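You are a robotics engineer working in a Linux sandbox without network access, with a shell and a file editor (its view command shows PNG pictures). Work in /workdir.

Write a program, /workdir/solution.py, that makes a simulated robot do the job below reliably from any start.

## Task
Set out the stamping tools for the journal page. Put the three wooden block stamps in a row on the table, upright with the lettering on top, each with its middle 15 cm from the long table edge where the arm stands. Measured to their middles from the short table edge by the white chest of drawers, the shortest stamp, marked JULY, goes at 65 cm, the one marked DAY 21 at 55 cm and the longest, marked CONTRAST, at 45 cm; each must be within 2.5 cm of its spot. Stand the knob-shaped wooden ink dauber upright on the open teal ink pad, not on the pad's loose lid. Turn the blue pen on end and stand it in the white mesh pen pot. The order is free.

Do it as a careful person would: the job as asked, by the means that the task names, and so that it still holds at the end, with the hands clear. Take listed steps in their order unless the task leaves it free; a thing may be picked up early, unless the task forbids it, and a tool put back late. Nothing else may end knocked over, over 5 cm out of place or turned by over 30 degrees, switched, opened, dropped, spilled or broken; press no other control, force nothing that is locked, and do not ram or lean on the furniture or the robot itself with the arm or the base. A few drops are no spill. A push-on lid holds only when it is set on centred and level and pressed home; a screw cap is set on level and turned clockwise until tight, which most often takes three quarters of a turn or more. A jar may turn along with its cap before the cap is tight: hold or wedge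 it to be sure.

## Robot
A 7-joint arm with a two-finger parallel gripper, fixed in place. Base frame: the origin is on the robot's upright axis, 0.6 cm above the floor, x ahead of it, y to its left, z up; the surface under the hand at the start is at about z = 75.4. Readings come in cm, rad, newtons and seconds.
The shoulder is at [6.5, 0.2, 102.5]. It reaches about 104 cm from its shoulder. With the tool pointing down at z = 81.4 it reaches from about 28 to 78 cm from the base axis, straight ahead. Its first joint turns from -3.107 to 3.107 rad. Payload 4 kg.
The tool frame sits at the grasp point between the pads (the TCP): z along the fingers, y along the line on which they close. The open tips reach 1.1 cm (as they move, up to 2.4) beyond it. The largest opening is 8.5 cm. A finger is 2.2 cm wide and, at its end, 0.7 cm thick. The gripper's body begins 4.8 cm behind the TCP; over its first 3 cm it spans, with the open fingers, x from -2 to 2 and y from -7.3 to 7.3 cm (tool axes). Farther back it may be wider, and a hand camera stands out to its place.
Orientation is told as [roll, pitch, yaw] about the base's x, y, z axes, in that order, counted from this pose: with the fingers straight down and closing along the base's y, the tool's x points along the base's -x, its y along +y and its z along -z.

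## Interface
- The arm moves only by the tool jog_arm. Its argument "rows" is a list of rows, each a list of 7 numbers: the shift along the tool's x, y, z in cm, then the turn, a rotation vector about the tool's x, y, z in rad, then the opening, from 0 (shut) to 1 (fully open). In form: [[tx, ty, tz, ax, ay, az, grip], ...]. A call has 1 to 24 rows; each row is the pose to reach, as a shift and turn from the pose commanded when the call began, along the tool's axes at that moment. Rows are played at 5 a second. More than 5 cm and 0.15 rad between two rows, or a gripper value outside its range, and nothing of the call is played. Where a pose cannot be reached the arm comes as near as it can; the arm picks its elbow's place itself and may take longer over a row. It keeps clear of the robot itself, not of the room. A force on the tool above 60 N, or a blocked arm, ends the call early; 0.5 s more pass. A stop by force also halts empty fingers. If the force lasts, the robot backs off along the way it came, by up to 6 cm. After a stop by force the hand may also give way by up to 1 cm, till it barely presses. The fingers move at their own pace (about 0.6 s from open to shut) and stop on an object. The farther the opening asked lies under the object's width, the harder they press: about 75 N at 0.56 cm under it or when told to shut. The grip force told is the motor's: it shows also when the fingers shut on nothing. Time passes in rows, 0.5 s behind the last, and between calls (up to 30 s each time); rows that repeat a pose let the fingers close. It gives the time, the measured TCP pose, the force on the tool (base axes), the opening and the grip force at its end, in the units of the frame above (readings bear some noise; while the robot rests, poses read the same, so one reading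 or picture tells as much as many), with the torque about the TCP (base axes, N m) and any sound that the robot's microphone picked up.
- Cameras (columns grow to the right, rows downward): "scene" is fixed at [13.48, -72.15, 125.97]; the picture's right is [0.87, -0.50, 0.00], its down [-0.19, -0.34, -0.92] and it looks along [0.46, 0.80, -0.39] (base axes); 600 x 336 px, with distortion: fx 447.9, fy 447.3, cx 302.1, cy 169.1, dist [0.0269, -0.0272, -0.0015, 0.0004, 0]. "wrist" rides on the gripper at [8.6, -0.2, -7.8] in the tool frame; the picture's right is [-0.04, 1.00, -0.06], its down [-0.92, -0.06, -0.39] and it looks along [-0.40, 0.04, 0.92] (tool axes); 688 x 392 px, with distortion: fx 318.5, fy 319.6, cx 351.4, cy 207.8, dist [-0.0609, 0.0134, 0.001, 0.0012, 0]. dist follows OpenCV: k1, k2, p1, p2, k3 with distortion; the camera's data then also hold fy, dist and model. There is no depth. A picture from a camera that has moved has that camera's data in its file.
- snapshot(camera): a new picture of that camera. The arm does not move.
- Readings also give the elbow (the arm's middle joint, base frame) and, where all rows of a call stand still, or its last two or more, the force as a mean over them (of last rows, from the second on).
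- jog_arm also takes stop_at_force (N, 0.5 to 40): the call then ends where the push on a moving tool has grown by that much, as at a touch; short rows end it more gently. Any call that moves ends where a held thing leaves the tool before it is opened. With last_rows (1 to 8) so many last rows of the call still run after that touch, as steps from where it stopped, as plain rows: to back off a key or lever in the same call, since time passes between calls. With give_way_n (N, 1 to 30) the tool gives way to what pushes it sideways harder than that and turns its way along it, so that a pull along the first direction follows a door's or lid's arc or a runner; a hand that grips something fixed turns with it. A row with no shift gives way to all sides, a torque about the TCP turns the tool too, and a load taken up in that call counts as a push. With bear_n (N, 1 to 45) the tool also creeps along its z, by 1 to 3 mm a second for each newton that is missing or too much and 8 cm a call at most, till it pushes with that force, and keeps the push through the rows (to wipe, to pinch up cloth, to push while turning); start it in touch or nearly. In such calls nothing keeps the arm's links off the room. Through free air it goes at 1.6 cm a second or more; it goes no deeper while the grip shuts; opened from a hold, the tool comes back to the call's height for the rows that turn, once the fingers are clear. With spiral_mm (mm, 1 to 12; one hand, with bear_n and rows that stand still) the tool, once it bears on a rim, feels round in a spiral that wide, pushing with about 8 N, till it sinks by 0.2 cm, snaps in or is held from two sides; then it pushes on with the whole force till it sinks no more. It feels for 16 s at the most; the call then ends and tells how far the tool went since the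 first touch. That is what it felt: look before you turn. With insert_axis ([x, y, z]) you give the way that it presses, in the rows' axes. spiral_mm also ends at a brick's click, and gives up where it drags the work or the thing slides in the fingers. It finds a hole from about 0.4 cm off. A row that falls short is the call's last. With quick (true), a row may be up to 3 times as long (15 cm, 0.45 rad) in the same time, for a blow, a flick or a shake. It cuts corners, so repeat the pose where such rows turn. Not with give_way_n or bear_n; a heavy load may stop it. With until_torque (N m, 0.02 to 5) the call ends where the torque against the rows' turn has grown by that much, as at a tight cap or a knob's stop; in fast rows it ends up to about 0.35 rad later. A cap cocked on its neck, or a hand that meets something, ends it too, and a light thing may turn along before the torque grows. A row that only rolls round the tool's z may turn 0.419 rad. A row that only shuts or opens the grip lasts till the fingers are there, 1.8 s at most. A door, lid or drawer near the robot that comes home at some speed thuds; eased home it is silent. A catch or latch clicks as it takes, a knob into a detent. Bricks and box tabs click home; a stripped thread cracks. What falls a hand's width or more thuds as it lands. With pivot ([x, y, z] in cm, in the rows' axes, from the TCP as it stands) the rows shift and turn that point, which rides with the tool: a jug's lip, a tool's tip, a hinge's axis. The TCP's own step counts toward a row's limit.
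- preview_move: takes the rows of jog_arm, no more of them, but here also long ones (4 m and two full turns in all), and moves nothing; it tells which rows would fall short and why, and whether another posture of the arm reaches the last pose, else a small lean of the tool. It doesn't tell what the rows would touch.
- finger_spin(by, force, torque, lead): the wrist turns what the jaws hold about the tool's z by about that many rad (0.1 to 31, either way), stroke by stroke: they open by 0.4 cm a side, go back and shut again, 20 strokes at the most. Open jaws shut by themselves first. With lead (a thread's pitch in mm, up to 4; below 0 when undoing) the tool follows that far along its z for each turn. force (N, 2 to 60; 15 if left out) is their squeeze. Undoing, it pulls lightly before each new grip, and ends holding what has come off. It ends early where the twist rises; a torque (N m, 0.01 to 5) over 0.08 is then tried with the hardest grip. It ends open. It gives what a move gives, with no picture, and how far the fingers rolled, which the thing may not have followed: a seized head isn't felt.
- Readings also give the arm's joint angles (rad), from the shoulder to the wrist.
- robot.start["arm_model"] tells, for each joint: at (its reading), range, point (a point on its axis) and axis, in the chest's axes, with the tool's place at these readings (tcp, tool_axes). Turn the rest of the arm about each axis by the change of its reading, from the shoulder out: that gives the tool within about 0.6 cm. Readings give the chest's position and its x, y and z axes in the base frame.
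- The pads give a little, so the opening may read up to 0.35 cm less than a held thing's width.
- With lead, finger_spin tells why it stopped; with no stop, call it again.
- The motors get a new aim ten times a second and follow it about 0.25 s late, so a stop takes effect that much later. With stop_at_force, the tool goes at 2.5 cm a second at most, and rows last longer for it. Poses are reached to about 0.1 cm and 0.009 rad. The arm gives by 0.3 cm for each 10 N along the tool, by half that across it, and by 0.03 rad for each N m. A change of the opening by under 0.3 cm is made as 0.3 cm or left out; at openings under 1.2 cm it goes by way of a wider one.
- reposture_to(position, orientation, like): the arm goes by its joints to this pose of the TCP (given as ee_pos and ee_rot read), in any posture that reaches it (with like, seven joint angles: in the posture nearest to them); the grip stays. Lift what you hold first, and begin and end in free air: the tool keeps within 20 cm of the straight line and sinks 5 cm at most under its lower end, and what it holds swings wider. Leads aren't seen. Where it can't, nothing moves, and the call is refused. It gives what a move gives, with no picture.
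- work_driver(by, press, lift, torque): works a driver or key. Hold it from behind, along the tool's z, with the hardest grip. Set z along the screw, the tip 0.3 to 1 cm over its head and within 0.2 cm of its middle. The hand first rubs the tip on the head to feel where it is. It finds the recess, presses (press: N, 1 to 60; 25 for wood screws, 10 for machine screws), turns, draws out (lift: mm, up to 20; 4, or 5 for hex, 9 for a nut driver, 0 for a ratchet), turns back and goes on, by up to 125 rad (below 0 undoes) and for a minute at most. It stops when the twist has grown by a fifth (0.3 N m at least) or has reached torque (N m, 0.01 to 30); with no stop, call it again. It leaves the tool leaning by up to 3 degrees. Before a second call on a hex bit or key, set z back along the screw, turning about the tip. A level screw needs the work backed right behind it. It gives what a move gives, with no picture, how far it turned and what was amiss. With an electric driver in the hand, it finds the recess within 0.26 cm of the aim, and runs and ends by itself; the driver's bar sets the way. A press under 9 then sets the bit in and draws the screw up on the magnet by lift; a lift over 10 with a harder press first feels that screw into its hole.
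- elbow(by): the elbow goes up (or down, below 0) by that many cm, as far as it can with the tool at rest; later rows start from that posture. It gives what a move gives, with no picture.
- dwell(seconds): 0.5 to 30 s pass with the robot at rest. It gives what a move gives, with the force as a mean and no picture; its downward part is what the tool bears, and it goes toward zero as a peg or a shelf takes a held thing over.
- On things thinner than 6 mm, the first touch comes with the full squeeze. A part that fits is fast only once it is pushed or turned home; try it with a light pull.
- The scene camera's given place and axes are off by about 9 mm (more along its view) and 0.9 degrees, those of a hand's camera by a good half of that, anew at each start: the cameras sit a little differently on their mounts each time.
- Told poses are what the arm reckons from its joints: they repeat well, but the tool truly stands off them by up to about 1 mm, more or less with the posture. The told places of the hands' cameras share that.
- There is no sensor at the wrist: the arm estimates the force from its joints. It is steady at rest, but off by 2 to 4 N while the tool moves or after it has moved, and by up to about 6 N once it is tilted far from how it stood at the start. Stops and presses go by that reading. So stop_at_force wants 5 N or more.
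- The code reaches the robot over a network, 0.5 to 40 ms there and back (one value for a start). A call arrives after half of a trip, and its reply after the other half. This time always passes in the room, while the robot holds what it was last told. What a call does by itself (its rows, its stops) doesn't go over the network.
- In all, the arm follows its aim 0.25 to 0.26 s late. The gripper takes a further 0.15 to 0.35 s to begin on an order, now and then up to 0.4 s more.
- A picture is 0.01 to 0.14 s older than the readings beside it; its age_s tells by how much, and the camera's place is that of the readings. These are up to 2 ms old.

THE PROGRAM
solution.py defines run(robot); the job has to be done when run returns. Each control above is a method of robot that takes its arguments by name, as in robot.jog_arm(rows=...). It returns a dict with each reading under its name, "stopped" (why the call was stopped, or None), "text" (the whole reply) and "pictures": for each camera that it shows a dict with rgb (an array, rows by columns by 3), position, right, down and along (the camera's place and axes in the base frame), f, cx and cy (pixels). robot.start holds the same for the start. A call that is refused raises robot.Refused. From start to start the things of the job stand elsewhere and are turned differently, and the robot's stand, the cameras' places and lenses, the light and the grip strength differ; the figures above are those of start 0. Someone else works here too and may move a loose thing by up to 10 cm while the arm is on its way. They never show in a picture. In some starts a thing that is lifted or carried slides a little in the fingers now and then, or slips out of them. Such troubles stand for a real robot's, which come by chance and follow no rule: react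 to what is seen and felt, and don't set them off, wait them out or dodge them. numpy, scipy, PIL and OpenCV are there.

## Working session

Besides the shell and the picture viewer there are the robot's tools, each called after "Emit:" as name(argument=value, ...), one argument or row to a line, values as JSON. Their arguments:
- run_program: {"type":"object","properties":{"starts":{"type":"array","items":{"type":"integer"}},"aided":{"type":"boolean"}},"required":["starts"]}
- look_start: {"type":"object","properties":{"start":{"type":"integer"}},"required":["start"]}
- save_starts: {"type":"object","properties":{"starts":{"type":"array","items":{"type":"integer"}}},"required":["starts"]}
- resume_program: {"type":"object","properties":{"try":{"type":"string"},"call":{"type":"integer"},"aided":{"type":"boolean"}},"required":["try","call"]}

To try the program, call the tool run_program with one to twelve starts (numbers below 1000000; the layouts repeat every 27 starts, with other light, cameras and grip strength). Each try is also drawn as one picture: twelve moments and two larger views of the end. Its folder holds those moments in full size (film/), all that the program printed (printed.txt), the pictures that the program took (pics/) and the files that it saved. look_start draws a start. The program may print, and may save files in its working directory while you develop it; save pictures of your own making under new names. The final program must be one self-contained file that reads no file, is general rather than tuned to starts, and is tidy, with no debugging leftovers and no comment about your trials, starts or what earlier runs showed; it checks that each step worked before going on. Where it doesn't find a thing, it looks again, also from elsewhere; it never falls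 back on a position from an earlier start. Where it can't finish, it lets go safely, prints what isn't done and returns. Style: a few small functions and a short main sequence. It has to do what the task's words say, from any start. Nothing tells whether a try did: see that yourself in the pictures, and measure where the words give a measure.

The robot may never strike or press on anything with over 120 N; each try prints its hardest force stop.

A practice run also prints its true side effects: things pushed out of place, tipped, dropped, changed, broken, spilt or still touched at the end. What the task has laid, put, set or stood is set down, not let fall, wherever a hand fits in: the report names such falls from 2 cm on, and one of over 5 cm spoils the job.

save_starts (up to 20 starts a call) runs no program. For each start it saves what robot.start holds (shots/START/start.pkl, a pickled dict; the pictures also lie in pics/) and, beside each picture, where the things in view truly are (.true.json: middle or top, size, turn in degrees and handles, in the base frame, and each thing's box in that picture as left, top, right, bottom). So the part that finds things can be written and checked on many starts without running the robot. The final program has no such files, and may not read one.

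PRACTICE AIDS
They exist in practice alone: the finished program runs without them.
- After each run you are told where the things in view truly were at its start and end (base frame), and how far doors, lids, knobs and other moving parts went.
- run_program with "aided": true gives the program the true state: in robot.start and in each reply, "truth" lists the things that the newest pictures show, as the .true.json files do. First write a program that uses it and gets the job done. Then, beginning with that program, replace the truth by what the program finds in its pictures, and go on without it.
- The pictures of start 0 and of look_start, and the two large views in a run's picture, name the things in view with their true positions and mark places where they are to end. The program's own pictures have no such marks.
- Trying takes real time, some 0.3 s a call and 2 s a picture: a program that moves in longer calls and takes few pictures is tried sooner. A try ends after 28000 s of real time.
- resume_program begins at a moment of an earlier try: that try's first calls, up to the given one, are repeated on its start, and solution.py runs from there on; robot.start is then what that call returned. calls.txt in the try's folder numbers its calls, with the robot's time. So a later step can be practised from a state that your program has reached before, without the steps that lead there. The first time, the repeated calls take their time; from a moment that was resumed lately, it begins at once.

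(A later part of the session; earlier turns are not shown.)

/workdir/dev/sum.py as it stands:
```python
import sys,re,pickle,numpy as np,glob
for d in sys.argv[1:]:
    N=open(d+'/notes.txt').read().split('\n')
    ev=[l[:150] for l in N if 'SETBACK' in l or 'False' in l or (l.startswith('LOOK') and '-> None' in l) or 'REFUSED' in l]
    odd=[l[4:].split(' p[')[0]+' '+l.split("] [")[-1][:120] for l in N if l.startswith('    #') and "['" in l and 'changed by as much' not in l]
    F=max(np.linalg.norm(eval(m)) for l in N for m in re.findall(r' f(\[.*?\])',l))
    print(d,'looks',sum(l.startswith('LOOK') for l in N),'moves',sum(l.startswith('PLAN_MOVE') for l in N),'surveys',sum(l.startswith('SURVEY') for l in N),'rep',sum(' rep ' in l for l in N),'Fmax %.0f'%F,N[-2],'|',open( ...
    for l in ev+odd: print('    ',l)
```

Emit:
run_program(
  starts=[40,41,42,43,44,45,46,47,48,49],
  aided=true,
)

```text
start 40: the program ran to its end; ended at 771 s after 439 calls; force stops 0; side effects: none; picture: runs/015_start40/film.png
truly, at the start (base frame, cm): rubber stamp middle [70.9, -20.6, 78.0], turned -36.0 degrees; craft table front strip top [30.6, 34.8, 76.8], turned -86.0 degrees; rubber stamp middle [70.8, 2.4, 78.0], turned -81.0 degrees; rubber stamp middle [72.0, -7.0, 78.0], turned -93.0 degrees; ink dauber middle [51.6, 13.2, 80.4], turned -72.0 degrees; teal ink pad middle [82.2, 12.5, 77.8], turned 179.0 degrees; fineliner pen middle [56.8, -0.4, 77.2], turned 97.0 degrees; pen pot middle [37.3, -22.8, 81.7], turned 37.0 degrees; chipboard tag middle [57.2, -21.1, 76.9], turned -66.0 degrees; chipboard tag middle [51.6, -11.8, 76.9], turned -86.0 degrees
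truly, at the end (base frame, cm): rubber stamp middle [34.4, 14.9, 78.0], turned 94.0 degrees; craft table front strip top [30.6, 34.8, 76.8], turned -86.0 degrees; rubber stamp middle [35.0, 5.0, 78.0], turned -87.0 degrees; rubber stamp middle [35.8, -5.1, 78.0], turned -86.0 degrees; ink dauber middle [82.2, 12.4, 81.8], turned -79.0 degrees; teal ink pad middle [82.1, 12.5, 77.8], turned 179.0 degrees; fineliner pen middle [37.3, -22.8, 83.5], turned -15.0 degrees; pen pot middle [37.3, -22.8, 81.7], turned 37.0 degrees; pen cap middle [37.4, -22.8, 88.8], turned -15.0 degrees; chipboard tag middle [57.2, -21.1, 76.9], turned -66.0 degrees; sheet music scrap middle [58.6, -32.5, 76.8], its own corners [[52.3, -28.1, 76.8], [52.8, -37.6, 76.8], [64.9, -36.7, 76.8], [64.3, -27.3, 76.8]], 100% lying open; chipboard tag middle [51.6, -11.8, 76.9], turned -86.0 degrees; blotted tag middle [58.8, -42.8, 76.9], turned -97.0 degrees; fineliner pen middle [56.0, 3.2, 77.2], turned 92.0 degrees; pen cap middle [61.4, 3.5, 77.2], turned 92.0 degrees
truly, parts that move: journal cover turns from 180 (shut) to 0 (open) degrees: 0.1 at the start, 0.1 to 0.1 on the way, 0.1 at the end; white paint lid turns from 0 (shut) to 150 (open) degrees: -0 at the start, -0 to -0 on the way, -0 at the end; orange paint lid turns from 0 (shut) to 150 (open) degrees: -0 at the start, -0 to -0 on the way, -0 at the end; blue paint lid turns from 0 (shut) to 150 (open) degrees: 125 at the start, 125 to 125 on the way, 125 at the end; mint paint lid turns from 0 (shut) to 150 (open) degrees: -0 at the start, -0 to -0 on the way, -0 at the end; teal paint lid turns from 0 (shut) to 150 (open) degrees: -0 at the start, -0 to -0 on the way, -0 at the end; yellow paint lid turns from 0 (shut) to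 150 (open) degrees: -0 at the start, -0 to -0 on the way, -0 at the end; pale blue paint lid turns from 0 (shut) to 150 (open) degrees: -0 at the start, -0 to -0 on the way, -0 at the end
All is set out.

start 41: the program ran to its end; ended at 1823 s after 1177 calls; force stops 0; side effects: none; picture: runs/015_start41/film.png
truly, at the start (base frame, cm): rubber stamp middle [67.4, -28.6, 77.2], turned -39.0 degrees; craft table front strip top [30.2, 29.0, 76.0], turned -89.0 degrees; rubber stamp middle [68.6, -5.6, 77.2], turned -84.0 degrees; rubber stamp middle [69.3, -15.1, 77.2], turned -96.0 degrees; ink dauber middle [50.5, 16.4, 79.6], turned -86.0 degrees; teal ink pad middle [80.5, 3.9, 77.0], turned 176.0 degrees; fineliner pen middle [54.4, -7.6, 76.5], turned 94.0 degrees; pen pot middle [32.2, -26.0, 80.9], turned -27.0 degrees; fineliner pen middle [53.9, -4.0, 76.5], turned 89.0 degrees; pen cap middle [59.2, -4.0, 76.5], turned 89.0 degrees; pen cap middle [59.8, -7.2, 76.5], turned 94.0 degrees; chipboard tag middle [50.3, -18.1, 76.1], turned -98.0 degrees; chipboard tag middle [51.6, -28.8, 76.1], turned -94.0 degrees
truly, at the end (base frame, cm): rubber stamp middle [32.8, 8.8, 77.2], turned -89.0 degrees; craft table front strip top [30.2, 29.0, 76.0], turned -89.0 degrees; rubber stamp middle [33.0, -1.0, 77.2], turned -89.0 degrees; rubber stamp middle [33.0, -11.0, 77.2], turned -89.0 degrees; ink dauber middle [80.3, 3.6, 81.0], turned -103.0 degrees; teal ink pad middle [80.6, 3.9, 77.0], turned 176.0 degrees; fineliner pen middle [31.9, -26.8, 81.9], turned 21.0 degrees; pen pot middle [32.2, -26.0, 80.9], turned -27.0 degrees; pen cap middle [34.1, -28.9, 86.3], turned 21.0 degrees; chipboard tag middle [51.8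, -28.9, 76.1], turned -94.0 degrees; chipboard tag middle [50.3, -18.1, 76.1], turned -98.0 degrees; sheet music scrap middle [54.5, -39.7, 76.0], its own corners [[48.5, -35.1, 76.0], [48.5, -44.6, 76.0], [60.6, -44.3, 76.0], [60.5, -34.9, 76.0]], 100% lying open; fineliner pen middle [53.9, -4.0, 76.5], turned 89.0 degrees; blotted tag middle [55.8, -49.0, 76.1], turned -83.0 degrees; pen cap middle [59.2, -4.0, 76.5], turned 89.0 degrees
truly, parts that move: white paint lid turns from 0 (shut) to 150 (open) degrees: -0 at the start, -0 to -0 on the way, -0 at the end; orange paint lid turns from 0 (shut) to 150 (open) degrees: -0 at the start, -0 to -0 on the way, -0 at the end; journal cover turns from 180 (shut) to 0 (open) degrees: 0.1 at the start, 0.1 to 0.1 on the way, 0.1 at the end; blue paint lid turns from 0 (shut) to 150 (open) degrees: 125 at the start, 125 to 125 on the way, 125 at the end; mint paint lid turns from 0 (shut) to 150 (open) degrees: -0 at the start, -0 to -0 on the way, -0 at the end; teal paint lid turns from 0 (shut) to 150 (open) degrees: -0 at the start, -0 to -0 on the way, -0 at the end; yellow paint lid turns from 0 (shut) to 150 (open) degrees: -0 at the start, -0 to -0 on the way, -0 at the end; heat tool switch turns from -12 (shut) to 12 (open) degrees: -12 at the start, -12 to -12 on the way, -12 at the end
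Not done: DAY 21, as the DAY 21 is not to be found

start 42: the program ran to its end; ended at 908 s after 523 calls; force stops 0; side effects: none; picture: runs/015_start42/film.png
truly, at the start (base frame, cm): rubber stamp middle [78.7, -33.5, 78.1], turned -33.0 degrees; craft table front strip top [35.6, 19.8, 76.8], turned -83.0 degrees; rubber stamp middle [77.5, -10.5, 78.1], turned -78.0 degrees; rubber stamp middle [79.1, -19.9, 78.1], turned -90.0 degrees; ink dauber middle [72.8, 5.5, 80.4], turned 153.0 degrees; teal ink pad middle [88.3, 0.1, 77.9], turned -178.0 degrees; fineliner pen middle [63.6, -14.0, 77.3], turned 100.0 degrees; pen pot middle [40.1, -40.5, 81.7], turned 45.0 degrees; white paint lid middle [56.2, 21.3, 78.8], turned to -0.0 degrees (shut 0.0, open 150.0); orange paint lid middle [55.8, 24.3, 78.8], turned to -0.0 degrees (shut 0.0, open 150.0); fineliner pen middle [62.7, -10.5, 77.3], turned 95.0 degrees; blue paint lid middle [57.6, 27.5, 79.7], turned to 125.0 degrees (shut 0.0, open 150.0); bright paint strip middle [55.3, 28.7, 77.9], turned -83.0 degrees; mint paint lid middle [55.0, 30.2, 78.8], turned to -0.0 degrees (shut 0.0, open 150.0); pen cap middle [68.0, -9.9, 77.3], turned 95.0 degrees; doodle page middle [70.5, 20.8, 79.2], its own corners [[58.9, 26.4, 79.2], [60.7, 12.2, 79.2], [82.4, 14.9, 79.2], [80.2, 29.7, 79.2]], 100% lying open
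truly, at the end (base frame, cm): rubber stamp middle [40.4, 0.1, 78.1], turned -83.0 degrees; craft table front strip top [35.6, 19.8, 76.8], turned -83.0 degrees; rubber stamp middle [41.5, -9.6, 78.1], turned -83.0 degrees; rubber stamp middle [42.7, -19.5, 78.1], turned -83.0 degrees; ink dauber middle [88.1, -0.1, 81.9], turned 127.0 degrees; teal ink pad middle [88.3, 0.1, 77.9], turned -178.0 degrees; fineliner pen middle [40.1, -40.4, 83.5], turned -11.0 degrees; pen pot middle [40.1, -40.5, 81.7], turned 45.0 degrees; pen cap middle [40.1, -40.4, 88.9], turned -11.0 degrees; chipboard tag middle [58.7, -25.5, 76.9], turned -74.0 degrees; chipboard tag middle [63.1, -36.8, 76.9], turned -84.0 degrees; fineliner pen middle [62.7, -10.5, 77.3], turned 95.0 degrees; pen cap middle [68.0, -9.9, 77.3], turned 95.0 degrees; sheet music scrap middle [67.1, -46.0, 76.9], its own corners [[60.6, -41.9, 76.9], [61.6, -51.4, 76.9], [73.6, -49.9, 76.9], [72.5, -40.5, 76.9]], 100% lying open
truly, parts that move: white paint lid turns from 0 (shut) to 150 (open) degrees: -0 at the start, -0 to -0 on the way, -0 at the end; orange paint lid turns from 0 (shut) to 150 (open) degrees: -0 at the start, -0 to -0 on the way, -0 at the end; blue paint lid turns from 0 (shut) to 150 (open) degrees: 125 at the start, 125 to 125 on the way, 125 at the end; mint paint lid turns from 0 (shut) to 150 (open) degrees: -0 at the start, -0 to -0 on the way, -0 at the end; teal paint lid turns from 0 (shut) to 150 (open) degrees: -0 at the start, -0 to -0 on the way, -0 at the end; yellow paint lid turns from 0 (shut) to 150 (open) degrees: -0 at the start, -0 to -0 on the way, -0 at the end; journal cover turns from 180 (shut) to 0 (open) degrees: 0.1 at the start, 0.1 to 0.1 on the way,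 0.1 at the end; red paint lid turns from 0 (shut) to 150 (open) degrees: -0 at the start, -0 to -0 on the way, -0 at the end
DAY 21: it has moved; looking again
All is set out.

start 43: the program ran to its end; ended at 786 s after 441 calls; force stops 0; side effects: none; picture: runs/015_start43/film.png
truly, at the start (base frame, cm): rubber stamp middle [67.5, -17.3, 77.0], turned -47.0 degrees; craft table front strip top [38.1, 44.6, 75.8], turned -97.0 degrees; rubber stamp middle [71.7, 5.4, 77.0], turned -92.0 degrees; rubber stamp middle [71.1, -4.1, 77.0], turned -104.0 degrees; ink dauber middle [74.3, 22.6, 79.4], turned -173.0 degrees; teal ink pad middle [84.7, 13.2, 76.8], turned 169.0 degrees; fineliner pen middle [57.4, 5.2, 76.2], turned 86.0 degrees; pen pot middle [24.3, -26.4, 80.7], turned -123.0 degrees; chipboard tag middle [50.2, -2.0, 75.8], turned -64.0 degrees; chipboard tag middle [52.2, -12.3, 75.8], turned -36.0 degrees; fineliner pen middle [57.3, 8.9, 76.2], turned 81.0 degrees
truly, at the end (base frame, cm): rubber stamp middle [38.2, 24.2, 77.0], turned 83.0 degrees; craft table front strip top [38.1, 44.6, 75.8], turned -97.0 degrees; rubber stamp middle [37.1, 14.4, 77.0], turned -97.0 degrees; rubber stamp middle [35.9, 4.4, 77.0], turned -97.0 degrees; ink dauber middle [84.4, 13.2, 80.8], turned -137.0 degrees; teal ink pad middle [84.8, 13.2, 76.8], turned 169.0 degrees; fineliner pen middle [24.2, -26.4, 82.4], turned -34.0 degrees; pen pot middle [24.3, -26.4, 80.7], turned -123.0 degrees; pen cap middle [24.3, -26.4, 87.8], turned -34.0 degrees; sheet music scrap middle [53.3, -26.7, 75.8], its own corners [[47.9, -21.2, 75.8], [46.6, -30.7, 75.8], [58.7, -32.0, 75.8], [59.8, -22.7, 75.8]], 100% lying open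; blotted tag middle [55.6, -36.7, 75.8], turned -90.0 degrees; chipboard tag middle [52.2, -12.3, 75.8], turned -36.0 degrees; chipboard tag middle [50.2, -2.0, 75.8], turned -64.0 degrees; heat tool switch middle [82.0, -30.6, 80.8], turned to -12.0 degrees (shut -12.0, open 12.0); heat tool middle [80.9, -30.2, 78.1], turned 158.0 degrees
truly, parts that move: white paint lid turns from 0 (shut) to 150 (open) degrees: -0 at the start, -0 to -0 on the way, -0 at the end; orange paint lid turns from 0 (shut) to 150 (open) degrees: -0 at the start, -0 to -0 on the way, -0 at the end; blue paint lid turns from 0 (shut) to 150 (open) degrees: 125 at the start, 125 to 125 on the way, 125 at the end; mint paint lid turns from 0 (shut) to 150 (open) degrees: -0 at the start, -0 to -0 on the way, -0 at the end; heat tool switch turns from -12 (shut) to 12 (open) degrees: -12 at the start, -12 to -12 on the way, -12 at the end; teal paint lid turns from 0 (shut) to 150 (open) degrees: -0 at the start, -0 to -0 on the way, -0 at the end; pale blue paint lid turns from 0 (shut) to 150 (open) degrees: -0 at the start, -0 to -0 on the way, -0 at the end; coral paint lid turns from 0 (shut) to 150 (open) degrees: -0 at the start, -0 to -0 on the way, -0 at the end
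All is set out.

start 44: the program ran to its end; ended at 766 s after 441 calls; force stops 0; side effects: none; picture: runs/015_start44/film.png
truly, at the start (base frame, cm): rubber stamp middle [68.7, -36.6, 78.1], turned -46.0 degrees; craft table front strip top [38.0, 24.6, 76.9], turned -96.0 degrees; rubber stamp middle [72.4, -13.9, 78.1], turned -91.0 degrees; rubber stamp middle [72.0, -23.4, 78.1], turned -103.0 degrees; ink dauber middle [58.8, 6.2, 80.5], turned 79.0 degrees; teal ink pad middle [85.2, -5.8, 77.9], turned 170.0 degrees; fineliner pen middle [58.1, -14.4, 77.3], turned 87.0 degrees; pen pot middle [30.4, -26.8, 81.8], turned -8.0 degrees; fineliner pen middle [57.9, -10.7, 77.3], turned 82.0 degrees; chipboard tag middle [51.1, -23.8, 77.0], turned -92.0 degrees
truly, at the end (base frame, cm): rubber stamp middle [38.2, 4.5, 78.1], turned 84.0 degrees; craft table front strip top [38.0, 24.6, 76.9], turned -96.0 degrees; rubber stamp middle [37.3, -5.4, 78.1], turned -95.0 degrees; rubber stamp middle [36.4, -15.4, 78.1], turned -95.0 degrees; ink dauber middle [85.2, -5.8, 81.9], turned 69.0 degrees; teal ink pad middle [85.2, -5.8, 77.9], turned 170.0 degrees; fineliner pen middle [30.4, -26.7, 83.6], turned -26.0 degrees; pen pot middle [30.4, -26.8, 81.8], turned -8.0 degrees; pen cap middle [30.5, -26.7, 88.9], turned -26.0 degrees; chipboard tag middle [51.1, -23.8, 77.0], turned -92.0 degrees; chipboard tag middle [53.9, -34.4, 77.0], turned -108.0 degrees; fineliner pen middle [57.9, -10.7, 77.3], turned 82.0 degrees; sheet music scrap middle [54.7, -46.3, 76.9], its own corners [[49.2, -41.0, 76.9], [48.1, -50.5, 76.9], [60.2, -51.5, 76.9], [61.1, -42.2, 76.9]], 100% lying open; pen cap middle [63.2, -11.3, 77.3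], turned 82.0 degrees; blotted tag middle [58.7, -56.2, 77.0], turned -99.0 degrees
truly, parts that move: white paint lid turns from 0 (shut) to 150 (open) degrees: -0 at the start, -0 to -0 on the way, -0 at the end; orange paint lid turns from 0 (shut) to 150 (open) degrees: -0 at the start, -0 to -0 on the way, -0 at the end; blue paint lid turns from 0 (shut) to 150 (open) degrees: 125 at the start, 125 to 125 on the way, 125 at the end; mint paint lid turns from 0 (shut) to 150 (open) degrees: -0 at the start, -0 to -0 on the way, -0 at the end; teal paint lid turns from 0 (shut) to 150 (open) degrees: -0 at the start, -0 to -0 on the way, -0 at the end; journal cover turns from 180 (shut) to 0 (open) degrees: 0.1 at the start, 0.1 to 0.1 on the way, 0.1 at the end; yellow paint lid turns from 0 (shut) to 150 (open) degrees: -0 at the start, -0 to -0 on the way, -0 at the end; heat tool switch turns from -12 (shut) to 12 (open) degrees: -12 at the start, -12 to -12 on the way, -12 at the end
All is set out.

start 45: the program ran to its end; ended at 770 s after 439 calls; force stops 0; side effects: none; picture: runs/015_start45/film.png
truly, at the start (base frame, cm): rubber stamp middle [72.6, -27.1, 77.2], turned -40.0 degrees; craft table front strip top [35.6, 30.6, 76.0], turned -90.0 degrees; rubber stamp middle [73.9, -4.1, 77.2], turned -85.0 degrees; rubber stamp middle [74.5, -13.6, 77.2], turned -97.0 degrees; ink dauber middle [76.4, 13.8, 79.6], turned 22.0 degrees; teal ink pad middle [85.8, 5.3, 77.0], turned 176.0 degrees; fineliner pen middle [59.7, -6.1, 76.4], turned 93.0 degrees; pen pot middle [30.7, -38.2, 80.9], turned -85.0 degrees; chipboard tag middle [53.8, -15.5, 76.0], turned -121.0 degrees; sheet music scrap middle [59.6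, -38.2, 76.0], its own corners [[53.6, -33.5, 76.0], [53.6, -43.0, 76.0], [65.7, -42.8, 76.0], [65.6, -33.4, 76.0]], 100% lying open; chipboard tag middle [61.6, -26.7, 76.0], turned -89.0 degrees
truly, at the end (base frame, cm): rubber stamp middle [38.0, 10.2, 77.2], turned 90.0 degrees; craft table front strip top [35.6, 30.6, 76.0], turned -90.0 degrees; rubber stamp middle [38.1, 0.3, 77.2], turned -89.0 degrees; rubber stamp middle [38.2, -9.6, 77.2], turned -90.0 degrees; ink dauber middle [85.7, 5.4, 81.0], turned 15.0 degrees; teal ink pad middle [85.7, 5.2, 77.0], turned 176.0 degrees; fineliner pen middle [30.6, -38.3, 82.6], turned -19.0 degrees; pen pot middle [30.7, -38.2, 80.9], turned -85.0 degrees; pen cap middle [30.7, -38.3, 88.0], turned -19.0 degrees; chipboard tag middle [53.8, -15.5, 76.0], turned -121.0 degrees; chipboard tag middle [61.6, -26.7, 76.0], turned -89.0 degrees; sheet music scrap middle [59.6, -38.2, 76.0], its own corners [[53.6, -33.5, 76.0], [53.6, -43.0, 76.0], [65.7, -42.8, 76.0], [65.6, -33.4, 76.0]], 100% lying open; blotted tag middle [62.5, -48.5, 76.0], turned -104.0 degrees; fineliner pen middle [59.1, -2.5, 76.4], turned 88.0 degrees; pen cap middle [64.5, -2.5, 76.4], turned 88.0 degrees
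truly, parts that move: white paint lid turns from 0 (shut) to 150 (open) degrees: -0 at the start, -0 to -0 on the way, -0 at the end; journal cover turns from 180 (shut) to 0 (open) degrees: 0.1 at the start, 0.1 to 0.1 on the way, 0.1 at the end; orange paint lid turns from 0 (shut) to 150 (open) degrees: -0 at the start, -0 to -0 on the way, -0 at the end; blue paint lid turns from 0 (shut) to 150 (open) degrees: 125 at the start, 125 to 125 on the way, 125 at the end; mint paint lid turns from 0 (shut) to 150 (open) degrees: -0 at the start, -0 to -0 on the way, -0 at the end; teal paint lid turns from 0 (shut) to 150 (open) degrees: -0 at the start, -0 to -0 on the way, -0 at the end; yellow paint lid turns from 0 (shut) to 150 (open) degrees: -0 at the start, -0 to -0 on the way, -0 at the end; heat tool switch turns from -12 (shut) to 12 (open) degrees: -12 at the start, -12 to -12 on the way, -12 at the end
All is set out.

start 46: the program ran to its end; ended at 814 s after 480 calls; force stops 0; side effects: none; picture: runs/015_start46/film.png
truly, at the start (base frame, cm): rubber stamp middle [77.6, -15.5, 76.7], turned -38.0 degrees; craft table front strip top [39.2, 41.3, 75.5], turned -88.0 degrees; rubber stamp middle [78.3, 7.5, 76.7], turned -83.0 degrees; rubber stamp middle [79.2, -2.0, 76.7], turned -95.0 degrees; ink dauber middle [61.3, 25.9, 79.1], turned 127.0 degrees; teal ink pad middle [90.0, 17.2, 76.5], turned 177.0 degrees; fineliner pen middle [64.2, 5.2, 75.9], turned 95.0 degrees; pen pot middle [39.6, -13.1, 80.4], turned -40.0 degrees
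truly, at the end (base frame, cm): rubber stamp middle [42.3, 21.3, 76.7], turned 92.0 degrees; craft table front strip top [39.2, 41.3, 75.5], turned -88.0 degrees; rubber stamp middle [42.7, 11.2, 76.7], turned -88.0 degrees; rubber stamp middle [43.1, 1.2, 76.7], turned -87.0 degrees; ink dauber middle [89.9, 17.1, 80.5], turned 67.0 degrees; teal ink pad middle [90.1, 17.3, 76.5], turned 177.0 degrees; fineliner pen middle [39.4, -13.1, 82.1], turned 1.0 degrees; pen pot middle [39.6, -13.1, 80.4], turned -40.0 degrees; pen cap middle [39.5, -13.1, 87.5], turned 1.0 degrees; chipboard tag middle [67.2, -14.1, 75.5], turned -29.0 degrees; chipboard tag middle [59.5, -3.0, 75.5], turned -79.0 degrees; sheet music scrap middle [65.0, -26.9, 75.5], its own corners [[58.8, -22.4, 75.5], [59.0, -31.9, 75.5], [71.1, -31.4, 75.5], [70.8, -22.0, 75.5]], 100% lying open; blotted tag middle [63.5, -36.8, 75.5], turned -88.0 degrees; fineliner pen middle [63.6, 8.8, 75.9], turned 90.0 degrees; pen cap middle [68.9, 8.9, 75.9], turned 90.0 degrees
truly, parts that move: white paint lid turns from 0 (shut) to 150 (open) degrees: -0 at the start, -0 to -0 on the way, -0 at the end; orange paint lid turns from 0 (shut) to 150 (open) degrees: -0 at the start, -0 to -0 on the way, -0 at the end; blue paint lid turns from 0 (shut) to 150 (open) degrees: 125 at the start, 125 to 125 on the way, 125 at the end; mint paint lid turns from 0 (shut) to 150 (open) degrees: -0 at the start, -0 to -0 on the way, -0 at the end; teal paint lid turns from 0 (shut) to 150 (open) degrees: -0 at the start, -0 to -0 on the way, -0 at the end; yellow paint lid turns from 0 (shut) to 150 (open) degrees: -0 at the start, -0 to -0 on the way, -0 at the end; pale blue paint lid turns from 0 (shut) to 150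 (open) degrees: -0 at the start, -0 to -0 on the way, -0 at the end; coral paint lid turns from 0 (shut) to 150 (open) degrees: -0 at the start, -0 to -0 on the way, -0 at the end
dauber: it was lost on the way; looking again
All is set out.

start 47: the program ran to its end; ended at 878 s after 500 calls; force stops 0; side effects: none; picture: runs/015_start47/film.png
truly, at the start (base frame, cm): rubber stamp middle [72.4, -28.4, 76.6], turned -44.0 degrees; craft table front strip top [39.8, 31.8, 75.3], turned -94.0 degrees; rubber stamp middle [75.4, -5.6, 76.6], turned -89.0 degrees; rubber stamp middle [75.3, -15.1, 76.6], turned -101.0 degrees; ink dauber middle [57.0, 12.0, 78.9], turned -71.0 degrees; teal ink pad middle [87.9, 2.9, 76.4], turned 172.0 degrees; fineliner pen middle [61.1, -6.5, 75.8], turned 89.0 degrees; pen pot middle [46.1, -21.5, 80.2], turned 121.0 degrees
truly, at the end (base frame, cm): rubber stamp middle [41.5, 11.6, 76.6], turned 80.0 degrees; craft table front strip top [39.8, 31.8, 75.3], turned -94.0 degrees; rubber stamp middle [40.3, 1.8, 76.6], turned -94.0 degrees; rubber stamp middle [39.8, -8.3, 76.6], turned -94.0 degrees; ink dauber middle [87.9, 3.0, 80.4], turned -81.0 degrees; teal ink pad middle [87.9, 2.9, 76.4], turned 172.0 degrees; fineliner pen middle [46.2, -21.5, 82.0], turned 10.0 degrees; pen pot middle [46.1, -21.5, 80.2], turned 121.0 degrees; pen cap middle [46.2, -21.5, 87.3], turned 10.0 degrees; chipboard tag middle [57.6, -28.2, 75.4], turned -83.0 degrees; chipboard tag middle [62.3, -15.5, 75.4], turned -100.0 degrees; sheet music scrap middle [58.7, -38.6, 75.3], its own corners [[53.0, -33.4, 75.3], [52.3, -42.9, 75.3], [64.4, -43.6, 75.3], [65.0, -34.2, 75.3]], 100% lying open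; fineliner pen middle [60.8, -2.8, 75.8], turned 84.0 degrees; pen cap middle [66.1, -3.3, 75.8], turned 84.0 degrees; blotted tag middle [60.0, -49.2, 75.4], turned -98.0 degrees
truly, parts that move: white paint lid turns from 0 (shut) to 150 (open) degrees: -0 at the start, -0 to -0 on the way, -0 at the end; orange paint lid turns from 0 (shut) to 150 (open) degrees: -0 at the start, -0 to -0 on the way, -0 at the end; blue paint lid turns from 0 (shut) to 150 (open) degrees: 125 at the start, 125 to 125 on the way, 125 at the end; mint paint lid turns from 0 (shut) to 150 (open) degrees: -0 at the start, -0 to -0 on the way, -0 at the end; teal paint lid turns from 0 (shut) to 150 (open) degrees: -0 at the start, -0 to -0 on the way, -0 at the end; yellow paint lid turns from 0 (shut) to 150 (open) degrees: -0 at the start, -0 to -0 on the way, -0 at the end; heat tool switch turns from -12 (shut) to 12 (open) degrees: -12 at the start, -12 to -12 on the way, -12 at the end; journal cover turns from 180 (shut) to 0 (open) degrees: 0.1 at the start, 0.1 to 0.1 on the way, 0.1 at the end
JULY: it was lost on the way; looking again
JULY: it was lost on the way; looking again
JULY: it has moved; looking again
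All is set out.

start 48: the program ran to its end; ended at 811 s after 439 calls; force stops 0; side effects: none; picture: runs/015_start48/film.png
truly, at the start (base frame, cm): rubber stamp middle [70.2, -14.2, 78.1], turned -38.0 degrees; craft table front strip top [32.0, 42.7, 76.8], turned -88.0 degrees; rubber stamp middle [71.0, 8.9, 78.1], turned -83.0 degrees; rubber stamp middle [71.8, -0.6, 78.1], turned -95.0 degrees; ink dauber middle [70.9, 28.1, 80.4], turned 13.0 degrees; teal ink pad middle [82.7, 18.5, 77.8], turned 177.0 degrees; fineliner pen middle [56.8, 6.6, 77.3], turned 95.0 degrees; pen pot middle [28.8, -37.5, 81.7], turned 109.0 degrees; blotted tag middle [53.3, -35.9, 76.9], turned -87.0 degrees; sheet music scrap middle [57.6, -25.6, 76.8], its own corners [[51.4, -21.0, 76.8], [51.6, -30.5, 76.8], [63.7, -30.0, 76.8], [63.4, -20.6, 76.8]], 100% lying open; chipboard tag middle [59.5, -13.0, 76.9], turned -30.0 degrees
truly, at the end (base frame, cm): rubber stamp middle [35.2, 22.6, 78.1], turned 91.0 degrees; craft table front strip top [32.0, 42.7, 76.8], turned -88.0 degrees; rubber stamp middle [35.4, 12.7, 78.1], turned -88.0 degrees; rubber stamp middle [35.7, 2.7, 78.1], turned -88.0 degrees; ink dauber middle [82.6, 18.5, 81.9], turned 3.0 degrees; teal ink pad middle [82.7, 18.5, 77.8], turned 177.0 degrees; fineliner pen middle [28.7, -37.5, 83.5], turned -20.0 degrees; pen pot middle [28.8, -37.5, 81.7], turned 109.0 degrees; pen cap middle [28.8, -37.6, 88.8], turned -20.0 degrees; blotted tag middle [53.3, -35.9, 76.9], turned -87.0 degrees; sheet music scrap middle [57.6, -25.6, 76.8], its own corners [[51.4, -21.0, 76.8], [51.6, -30.5, 76.8], [63.7, -30.0, 76.8], [63.4, -20.6, 76.8]], 100% lying open; chipboard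 tag middle [59.5, -13.0, 76.9], turned -30.0 degrees; chipboard tag middle [55.8, -1.0, 76.9], turned -77.0 degrees
truly, parts that move: white paint lid turns from 0 (shut) to 150 (open) degrees: -0 at the start, -0 to -0 on the way, -0 at the end; orange paint lid turns from 0 (shut) to 150 (open) degrees: -0 at the start, -0 to -0 on the way, -0 at the end; blue paint lid turns from 0 (shut) to 150 (open) degrees: 125 at the start, 125 to 125 on the way, 125 at the end; mint paint lid turns from 0 (shut) to 150 (open) degrees: -0 at the start, -0 to -0 on the way, -0 at the end; teal paint lid turns from 0 (shut) to 150 (open) degrees: -0 at the start, -0 to -0 on the way, -0 at the end; heat tool switch turns from -12 (shut) to 12 (open) degrees: -12 at the start, -12 to -12 on the way, -12 at the end; pale blue paint lid turns from 0 (shut) to 150 (open) degrees: -0 at the start, -0 to -0 on the way, -0 at the end; coral paint lid turns from 0 (shut) to 150 (open) degrees: -0 at the start, -0 to -0 on the way, -0 at the end
All is set out.

start 49: the program ran to its end; ended at 769 s after 439 calls; force stops 0; side effects: none; picture: runs/015_start49/film.png
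truly, at the start (base frame, cm): rubber stamp middle [70.6, -28.3, 76.3], turned -36.0 degrees; craft table front strip top [30.5, 27.3, 75.1], turned -86.0 degrees; rubber stamp middle [70.6, -5.2, 76.3], turned -81.0 degrees; rubber stamp middle [71.7, -14.7, 76.3], turned -93.0 degrees; ink dauber middle [68.4, 9.1, 78.7], turned 105.0 degrees; teal ink pad middle [82.0, 4.8, 76.1], turned 179.0 degrees; fineliner pen middle [56.5, -8.0, 75.5], turned 97.0 degrees; pen pot middle [27.4, -49.3, 80.0], turned -37.0 degrees; chipboard tag middle [55.1, -30.1, 75.1], turned -92.0 degrees; chipboard tag middle [60.0, -20.6, 75.1], turned -108.0 degrees; fineliner pen middle [55.8, -4.4, 75.5], turned 92.0 degrees; pen cap middle [61.8, -7.3, 75.5], turned 97.0 degrees; pen cap middle [61.2, -4.2, 75.5], turned 92.0 degrees; sheet music scrap middle [58.3, -40.1, 75.1], its own corners [[52.0, -35.7, 75.1], [52.5, -45.2, 75.1], [64.6, -44.3, 75.1], [64.0, -35.0, 75.1]], 100% lying open
truly, at the end (base frame, cm): rubber stamp middle [34.2, 7.4, 76.3], turned -86.0 degrees; craft table front strip top [30.5, 27.3, 75.1], turned -86.0 degrees; rubber stamp middle [34.8, -2.7, 76.3], turned -85.0 degrees; rubber stamp middle [35.4, -12.7, 76.3], turned -86.0 degrees; ink dauber middle [81.9, 4.6, 80.1], turned 101.0 degrees; teal ink pad middle [82.0, 4.8, 76.1], turned 179.0 degrees; fineliner pen middle [27.5, -49.1, 81.7], turned -28.0 degrees; pen pot middle [27.4, -49.3, 80.0], turned -37.0 degrees; chipboard tag middle [55.1, -30.1, 75.1], turned -92.0 degrees; chipboard tag middle [60.0, -20.6, 75.1], turned -108.0 degrees; pen cap middle [27.6, -49.1, 87.1], turned -28.0 degrees; sheet music scrap middle [58.3, -40.1, 75.1], its own corners [[52.0, -35.7,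 75.1], [52.5, -45.2, 75.1], [64.6, -44.3, 75.1], [64.0, -35.0, 75.1]], 100% lying open; fineliner pen middle [55.8, -4.4, 75.5], turned 92.0 degrees; pen cap middle [61.2, -4.2, 75.5], turned 92.0 degrees; blotted tag middle [63.1, -50.2, 75.1], turned -95.0 degrees
truly, parts that move: white paint lid turns from 0 (shut) to 150 (open) degrees: -0 at the start, -0 to -0 on the way, -0 at the end; orange paint lid turns from 0 (shut) to 150 (open) degrees: -0 at the start, -0 to -0 on the way, -0 at the end; blue paint lid turns from 0 (shut) to 150 (open) degrees: 125 at the start, 125 to 125 on the way, 125 at the end; mint paint lid turns from 0 (shut) to 150 (open) degrees: -0 at the start, -0 to -0 on the way, -0 at the end; journal cover turns from 180 (shut) to 0 (open) degrees: 0.1 at the start, 0.1 to 0.1 on the way, 0.1 at the end; teal paint lid turns from 0 (shut) to 150 (open) degrees: -0 at the start, -0 to -0 on the way, -0 at the end; yellow paint lid turns from 0 (shut) to 150 (open) degrees: -0 at the start, -0 to -0 on the way, -0 at the end; heat tool switch turns from -12 (shut) to 12 (open) degrees: -12 at the start, -12 to -12 on the way, -12 at the end
All is set out.
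```

```bash
cd /workdir; python dev/sum.py runs/015_start* 2>&1 | cut -c1-200 | head -80; for d in runs/015_start*; do grep -B1 -A0 "" /dev/null; grep "STILL_THERE" $d/notes.txt | tail -4 | awk '{printf "%s %s %s | ", $2,$5,$7}'; echo; done
```

```text
runs/015_start40 looks 17 moves 5 surveys 2 rep 3 Fmax 4 cpu 378.444969289 MB 360 | All is set out.
     STILL_THERE v98:98 cpu0  -> False fit 0.17
runs/015_start41 looks 51 moves 5 surveys 4 rep 6 Fmax 5 cpu 884.076382432 MB 392 | Not done: DAY 21, as the DAY 21 is not to be found
     LOOK v50:55 cpu9 [ [32.86 -1.01  1.2 ] DAY 21] -> None 
     LOOK v55:60 cpu10 [ [44.86 -1.46  1.2 ] DAY 21] -> None 
     LOOK v65:70 cpu9 [ [32.91 -0.95  1.21] DAY 21] -> None 
     STILL_THERE v123:123 cpu0  -> False fit 0.11
     LOOK v133:138 cpu8 [ [32.86 -1.    1.21] DAY 21] -> None 
     LOOK v138:143 cpu9 [ [44.85 -1.45  1.21] DAY 21] -> None 
     LOOK v148:153 cpu10 [ [32.86 -0.98  1.2 ] DAY 21] -> None 
     LOOK v158:163 cpu10 [ [32.8  -1.    1.17] DAY 21] -> None 
     LOOK v168:173 cpu11 [ [32.91 -0.99  1.18] DAY 21] -> None 
     LOOK v178:183 cpu9 [ [32.92 -0.88  1.18] DAY 21] -> None 
     LOOK v183:188 cpu10 [ [ 38.47 -11.61   1.21] DAY 21] -> None 
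     LOOK v188:193 cpu11 [ [32.86 -1.    1.21] DAY 21] -> None 
     LOOK v230:235 cpu9 [ [32.84 -0.99  1.19] DAY 21] -> None 
     LOOK v255:260 cpu10 [ [32.84 -0.99  1.19] DAY 21] -> None 
     LOOK v260:265 cpu9 [ [44.83 -1.44  1.19] DAY 21] -> None 
     LOOK v270:275 cpu10 [ [32.95 -0.97  1.35] DAY 21] -> None 
     LOOK v280:285 cpu10 [ [32.9  -1.01  1.18] DAY 21] -> None 
     LOOK v290:295 cpu10 [ [32.84 -1.05  1.18] DAY 21] -> None 
     LOOK v300:305 cpu10 [ [32.88 -0.9   1.17] DAY 21] -> None 
     LOOK v305:310 cpu11 [ [ 38.45 -11.6    1.19] DAY 21] -> None 
     LOOK v310:315 cpu11 [ [32.84 -0.99  1.19] DAY 21] -> None 
     LOOK v352:357 cpu9 [ [32.85 -0.99  1.19] DAY 21] -> None 
runs/015_start42 looks 21 moves 7 surveys 2 rep 5 Fmax 6 cpu 407.125485067 MB 350 | DAY 21: it has moved; looking again / All is set out.
     STILL_THERE v49:49 cpu0  -> False fit 0.13
     MOVE SETBACK it has moved
     STILL_THERE v121:121 cpu0  -> False fit 0.05
runs/015_start43 looks 17 moves 5 surveys 2 rep 3 Fmax 3 cpu 358.949617461 MB 340 | All is set out.
     STILL_THERE v98:98 cpu0  -> False fit 0.26
runs/015_start44 looks 17 moves 5 surveys 2 rep 3 Fmax 9 cpu 366.644360856 MB 341 | All is set out.
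     STILL_THERE v98:98 cpu0  -> False fit 0.09
runs/015_start45 looks 17 moves 5 surveys 2 rep 3 Fmax 5 cpu 373.410577807 MB 355 | All is set out.
     STILL_THERE v98:98 cpu0  -> False fit 0.06
runs/015_start46 looks 19 moves 6 surveys 2 rep 3 Fmax 5 cpu 353.318404307 MB 335 | dauber: it was lost on the way; looking again / All is set out.
     DELIVER v79:79 cpu0  -> False 
     DELIVER v79:79 cpu0  -> False 
     MOVE SETBACK it was lost on the way
     STILL_THERE v110:110 cpu0  -> False fit 0.04
     #276 jog t479.4 'stopped in row 11: the held thing left the tool; the commanded pose is now the measured one']
runs/015_start47 looks 20 moves 7 surveys 2 rep 3 Fmax 6 cpu 399.617266277 MB 340 | JULY: it was lost on the way; looking again / JULY: it was lost on the way; looking again / JULY: it has moved; look
     DELIVER v38:38 cpu0  -> False 
     DELIVER v38:38 cpu0  -> False 
     MOVE SETBACK it was lost on the way
     DELIVER v45:45 cpu0  -> False 
     DELIVER v45:45 cpu0  -> False 
     MOVE SETBACK it was lost on the way
     STILL_THERE v51:51 cpu0  -> False fit 0.29
     MOVE SETBACK it has moved
     STILL_THERE v116:116 cpu0  -> False fit 0.17
     #129 jog t238.6 'stopped in row 8: the held thing left the tool; the commanded pose is now the measured one']
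     #157 jog t293.3 'stopped in row 7: the held thing left the tool; the commanded pose is now the measured one']
runs/015_start48 looks 17 moves 5 surveys 2 rep 3 Fmax 4 cpu 390.197446477 MB 339 | All is set out.
     STILL_THERE v98:98 cpu0  -> False fit 0.12
runs/015_start49 looks 17 moves 5 surveys 2 rep 3 Fmax 5 cpu 358.505883093 MB 342 | All is set out.
     STILL_THERE v98:98 cpu0  -> False fit 0.05
v80:80 True 0.86 | v96:96 True  | v97:97 True  | v98:98 False 0.17 | 
v105:105 True 0.75 | v121:121 True  | v122:122 True  | v123:123 False 0.11 | 
v108:108 True  | v119:119 True  | v120:120 True  | v121:121 False 0.05 | 
v80:80 True 0.72 | v96:96 True  | v97:97 True  | v98:98 False 0.26 | 
v80:80 True 0.87 | v96:96 True  | v97:97 True  | v98:98 False 0.09 | 
v80:80 True 0.88 | v96:96 True  | v97:97 True  | v98:98 False 0.06 | 
v92:92 True 0.81 | v108:108 True  | v109:109 True  | v110:110 False 0.04 | 
v98:98 True 0.76 | v114:114 True  | v115:115 True  | v116:116 False 0.17 | 
v80:80 True 0.80 | v96:96 True  | v97:97 True  | v98:98 False 0.12 | 
v80:80 True 0.81 | v96:96 True  | v97:97 True  | v98:98 False 0.05 | 
```

```bash
cd /workdir && grep -v "^    #" runs/015_start41/notes.txt | cut -c1-200 | head -90; cat dev/mont.py
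```

```text
        TRUE rubber stamp 4.0 67.4 -28.6 77.2 -39.0 0
        TRUE rubber stamp 5.0 68.6 -5.6 77.2 -84.0 0
        TRUE rubber stamp 5.8 69.3 -15.1 77.2 -96.0 0
        TRUE ink dauber 3.2 50.5 16.4 79.6 -86.0 0
        TRUE teal ink pad 7.9 80.5 3.9 77.0 176.0 0
        TRUE fineliner pen 1.0 54.4 -7.6 76.5 94.0 90
        TRUE pen pot 8.0 32.2 -26.0 80.9 -27.0 0
        TRUE fineliner pen 1.0 53.9 -4.0 76.5 89.0 90
SURVEY <pot c[ 32.3  -26.     4.85] y0.00 h9.7 top[0. 0. 1.]> <pad c[80.36  3.9   0.82] y3.08 h1.6 top[0. 0. 1.]> <pen c[54.79 -7.56  0.47] y-3.07 h0.9 top[-1.   -0.07 -0.  ]> <CONTRAST c[ 69.15 -15.1
CHART v31:31 cpu83 [] -> None (([ 18.56, -56.19,   0.  ]), (0.69), 76.0, ([-0.45, -0.09,  0.55, -0.  ,  0.  , -0.  ]))
BARE_SPOT v31:31 cpu2 [ [32.89 -1.01  0.  ]] -> [ 50.57 -30.49   0.  ] 
SURVEY <pot c[ 32.27 -25.98   4.85] y0.00 h9.7 top[0. 0. 1.]> <pad c[80.3   3.9   0.78] y3.07 h1.6 top[0. 0. 1.]> <pen c[54.74 -7.55  0.47] y-3.07 h0.9 top[-1.   -0.07 -0.  ]> <CONTRAST c[ 69.09 -15.0
CHART v31:31 cpu81 [] -> None (([ 18.53, -56.19,   0.  ]), (0.69), (76.15), ([-0.44, -0.01,  0.45, -0.  ,  0.  , -0.01]))
LOOK v31:36 cpu12 [ [ 67.23 -28.53   1.13] JULY] -> <JULY c[ 67.29 -28.54   1.13] y5.59 h2.4 top[0. 0. 1.]> 
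BARE_SPOT v36:36 cpu2 [ [ 67.29 -28.54   1.13]] -> [ 50.57 -30.49   0.  ] 
PLAN_MOVE v36:36 cpu3  -> [([ 66.99 -28.29   2.96] h-0.70 l0.35) ([32.74  9.38  3.03] h-1.56 l0.35) 2.40 5.40 <JULY c[32.74  8.99  1.2 ] y4.72 h2.4 top[ 0. -0.  1.]>] 
STILL_THERE v37:37 cpu0  -> True fit 0.89
STILL_THERE v38:38 cpu0  -> True fit 0.84
        TRUE rubber stamp 4.0 67.4 -28.6 77.3 -40.0 0
        TRUE rubber stamp 4.0 49.0 1.7 80.4 -71.0 0
        TRUE rubber stamp 4.0 32.7 8.7 80.4 -89.0 1
        TRUE rubber stamp 4.0 32.7 8.7 78.6 -89.0 0
        TRUE rubber stamp 4.0 32.8 8.8 77.3 -89.0 0
DELIVER v38:38 cpu0  -> True 
        TRUE rubber stamp 4.0 32.8 8.8 77.2 -89.0 0
MOVE v36:38 cpu0  -> None 
LOOK v38:43 cpu10 [ [32.74  8.99  1.2 ] JULY] -> <JULY c[32.65  8.74  1.17] y4.75 h2.4 top[0. 0. 1.]> 
LOOK v43:48 cpu11 [ [68.48 -5.59  1.08] DAY 21] -> <DAY 21 c[68.53 -5.61  1.12] y4.82 h2.4 top[0. 0. 1.]> 
BARE_SPOT v48:48 cpu2 [ [68.53 -5.61  1.12]] -> [ 50.57 -30.49   0.  ] 
PLAN_MOVE v48:48 cpu3  -> [([68.61 -5.6   2.52] h0.10 l-0.10) ([32.95 -1.01  2.6 ] h0.01 l-0.10) 5.00 8.00 <DAY 21 c[32.86 -1.01  1.2 ] y4.72 h2.4 top[-0. -0.  1.]>] 
STILL_THERE v49:49 cpu0  -> True fit 0.84
STILL_THERE v50:50 cpu0  -> True fit 0.84
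        TRUE rubber stamp 5.0 68.6 -5.6 77.3 -84.0 0
        TRUE rubber stamp 5.0 32.9 -1.0 80.1 -90.0 1
        TRUE rubber stamp 5.0 33.0 -1.0 78.6 -89.0 0
        TRUE rubber stamp 5.0 33.0 -1.0 77.3 -90.0 0
        TRUE rubber stamp 5.0 33.0 -1.0 77.3 -89.0 0
DELIVER v50:50 cpu0  -> True 
        TRUE rubber stamp 5.0 33.0 -1.0 77.2 -89.0 0
MOVE v48:50 cpu0  -> None 
LOOK v50:55 cpu9 [ [32.86 -1.01  1.2 ] DAY 21] -> None 
LOOK v55:60 cpu10 [ [44.86 -1.46  1.2 ] DAY 21] -> None 
LOOK v60:65 cpu9 [ [20.87 -0.56  1.2 ] DAY 21] -> <DAY 21 c[32.91 -0.95  1.21] y4.68 h2.4 top[0. 0. 1.]> 
LOOK v65:70 cpu9 [ [32.91 -0.95  1.21] DAY 21] -> None 
LOOK v70:75 cpu10 [ [39.25  9.15  1.2 ] DAY 21] -> <DAY 21 c[32.83 -0.98  1.18] y4.68 h2.4 top[0. 0. 1.]> 
LOOK v75:80 cpu10 [ [32.83 -0.98  1.18] DAY 21] -> <DAY 21 c[32.86 -1.    1.21] y4.68 h2.4 top[0. 0. 1.]> 
LOOK v80:85 cpu10 [ [ 69.09 -15.02   1.14] CONTRAST] -> <CONTRAST c[ 69.15 -15.03   1.15] y4.61 h2.4 top[0. 0. 1.]> 
BARE_SPOT v85:85 cpu2 [ [ 69.15 -15.03   1.15]] -> [ 50.57 -30.49   0.  ] 
PLAN_MOVE v85:85 cpu3  -> [([ 69.19 -15.04   2.35] h-0.10 l-0.05) ([ 33.02 -11.01   2.4 ] h0.01 l-0.05) 5.80 8.50 <CONTRAST c[ 32.98 -11.01   1.2 ] y4.72 h2.4 top[ 0. -0.  1.]>] 
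STILL_THERE v86:86 cpu0  -> True fit 0.90
STILL_THERE v87:87 cpu0  -> True fit 0.81
        TRUE rubber stamp 5.8 69.2 -15.0 77.3 -96.0 0
        TRUE rubber stamp 5.8 32.9 -11.1 80.3 -89.0 1
        TRUE rubber stamp 5.8 33.1 -11.0 80.3 -89.0 0
        TRUE rubber stamp 5.8 32.9 -11.0 78.5 -89.0 0
        TRUE rubber stamp 5.8 33.0 -11.0 77.3 -89.0 0
        TRUE rubber stamp 5.8 33.1 -11.0 77.3 -89.0 0
DELIVER v87:87 cpu0  -> True 
        TRUE rubber stamp 5.8 33.0 -11.0 77.2 -89.0 0
MOVE v85:87 cpu0  -> None 
LOOK v87:92 cpu10 [ [ 32.98 -11.01   1.2 ] CONTRAST] -> <CONTRAST c[ 32.87 -10.98   1.19] y4.75 h2.4 top[0. 0. 1.]> 
LOOK v92:97 cpu10 [ [50.35 16.4   3.57] dauber] -> <dauber c[50.33 16.4   3.45] y-0.06 h6.6 top[0. 0. 1.]> 
LOOK v97:102 cpu13 [ [80.36  3.95  0.62] pad] -> <pad c[80.27  3.86  0.7 ] y3.08 h1.6 top[0. 0. 1.]> 
BARE_SPOT v102:102 cpu2 [ [50.33 16.4   3.45]] -> [ 50.57 -30.49   0.  ] 
PLAN_MOVE v102:102 cpu4  -> [([49.96 16.26  6.53] h0.35 l0.35) ([79.88  3.84  8.03] h0.05 l0.35) 2.35 5.35 <dauber c[80.27  3.86  4.95] y-0.36 h6.6 top[-0. -0.  1.]>] 
STILL_THERE v103:103 cpu0  -> True fit 0.64
STILL_THERE v104:104 cpu0  -> True fit 0.71
        TRUE ink dauber 3.2 50.5 16.4 79.6 -86.0 1
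        TRUE ink dauber 3.2 80.3 3.8 83.2 -103.0 1
        TRUE ink dauber 3.2 80.3 3.8 82.3 -104.0 1
        TRUE ink dauber 3.2 80.3 3.8 82.4 -104.0 1
STILL_THERE v105:105 cpu0  -> True fit 0.75
        TRUE ink dauber 3.2 80.4 3.8 81.1 -104.0 2
        TRUE teal ink pad 7.9 80.6 3.9 77.0 176.0 0
        TRUE ink dauber 3.2 80.3 3.8 81.1 -104.0 2
DELIVER v104:105 cpu0  -> True 
        TRUE ink dauber 3.2 80.3 3.6 81.0 -103.0 0
MOVE v102:105 cpu0  -> None 
LOOK v105:110 cpu13 [ [80.27  3.86  4.95] dauber] -> <dauber c[80.12  3.69  5.42] y0.03 h6.6 top[0. 0. 1.]> 
LOOK v110:115 cpu10 [ [54.74 -7.55  0.47] pen] -> <pen c[54.73 -7.55  0.47] y0.07 h0.9 top[1.   0.07 0.  ]> 
LOOK v115:120 cpu7 [ [ 32.23 -26.     4.85] pot] -> <pot c[ 32.23 -25.87   4.85] y0.00 h9.7 top[0. 0. 1.]> 
BARE_SPOT v120:120 cpu2 [ [54.73 -7.55  0.47]] -> [ 49.95 -13.59   0.  ] 
PLAN_MOVE v120:120 cpu2  -> [([60.08 -7.19  2.61] h0.07 l-0.10) ([ 33.07 -23.91  12.47] h-1.98 l1.47) 0.95 2.75 <pen c[ 32.23 -25.87   7.1 ] y-1.98 h13.3 top[ 0. -0.  1.]>] 
STILL_THERE v121:121 cpu0  -> True 
STILL_THERE v122:122 cpu0  -> True 
        TRUE fineliner pen 1.0 54.4 -7.8 76.5 95.0 90
        TRUE fineliner pen 1.0 39.9 -22.1 90.4 8.0 22
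        TRUE fineliner pen 1.0 31.9 -26.0 94.2 -21.0 1
        TRUE fineliner pen 1.0 32.1 -26.0 84.4 -20.0 1
        TRUE fineliner pen 1.0 32.1 -25.9 84.4 -20.0 1
import cv2, sys, numpy as np
def mont(files,out,cols=3,scale=1.0):
    ims=[cv2.imread(f) if isinstance(f,str) else f for f in files]
    h=max(i.shape[0] for i in ims); w=max(i.shape[1] for i in ims)
    rows=(len(ims)+cols-1)//cols
    M=np.zeros((rows*h,cols*w,3),np.uint8)
    for k,i in enumerate(ims):
        M[k//cols*h:k//cols*h+i.shape[0],k%cols*w:k%cols*w+i.shape[1]]=i
    if scale!=1: M=cv2.resize(M,None,fx=scale,fy=scale,interpolation=cv2.INTER_AREA if scale<1 else cv2.INTER_CUBIC)
    cv2.imwrite(out,M)
if __name__=='__main__':
    mont(sys.argv[4:],sys.argv[1],int(sys.argv[2]),float(sys.argv[3]))
```

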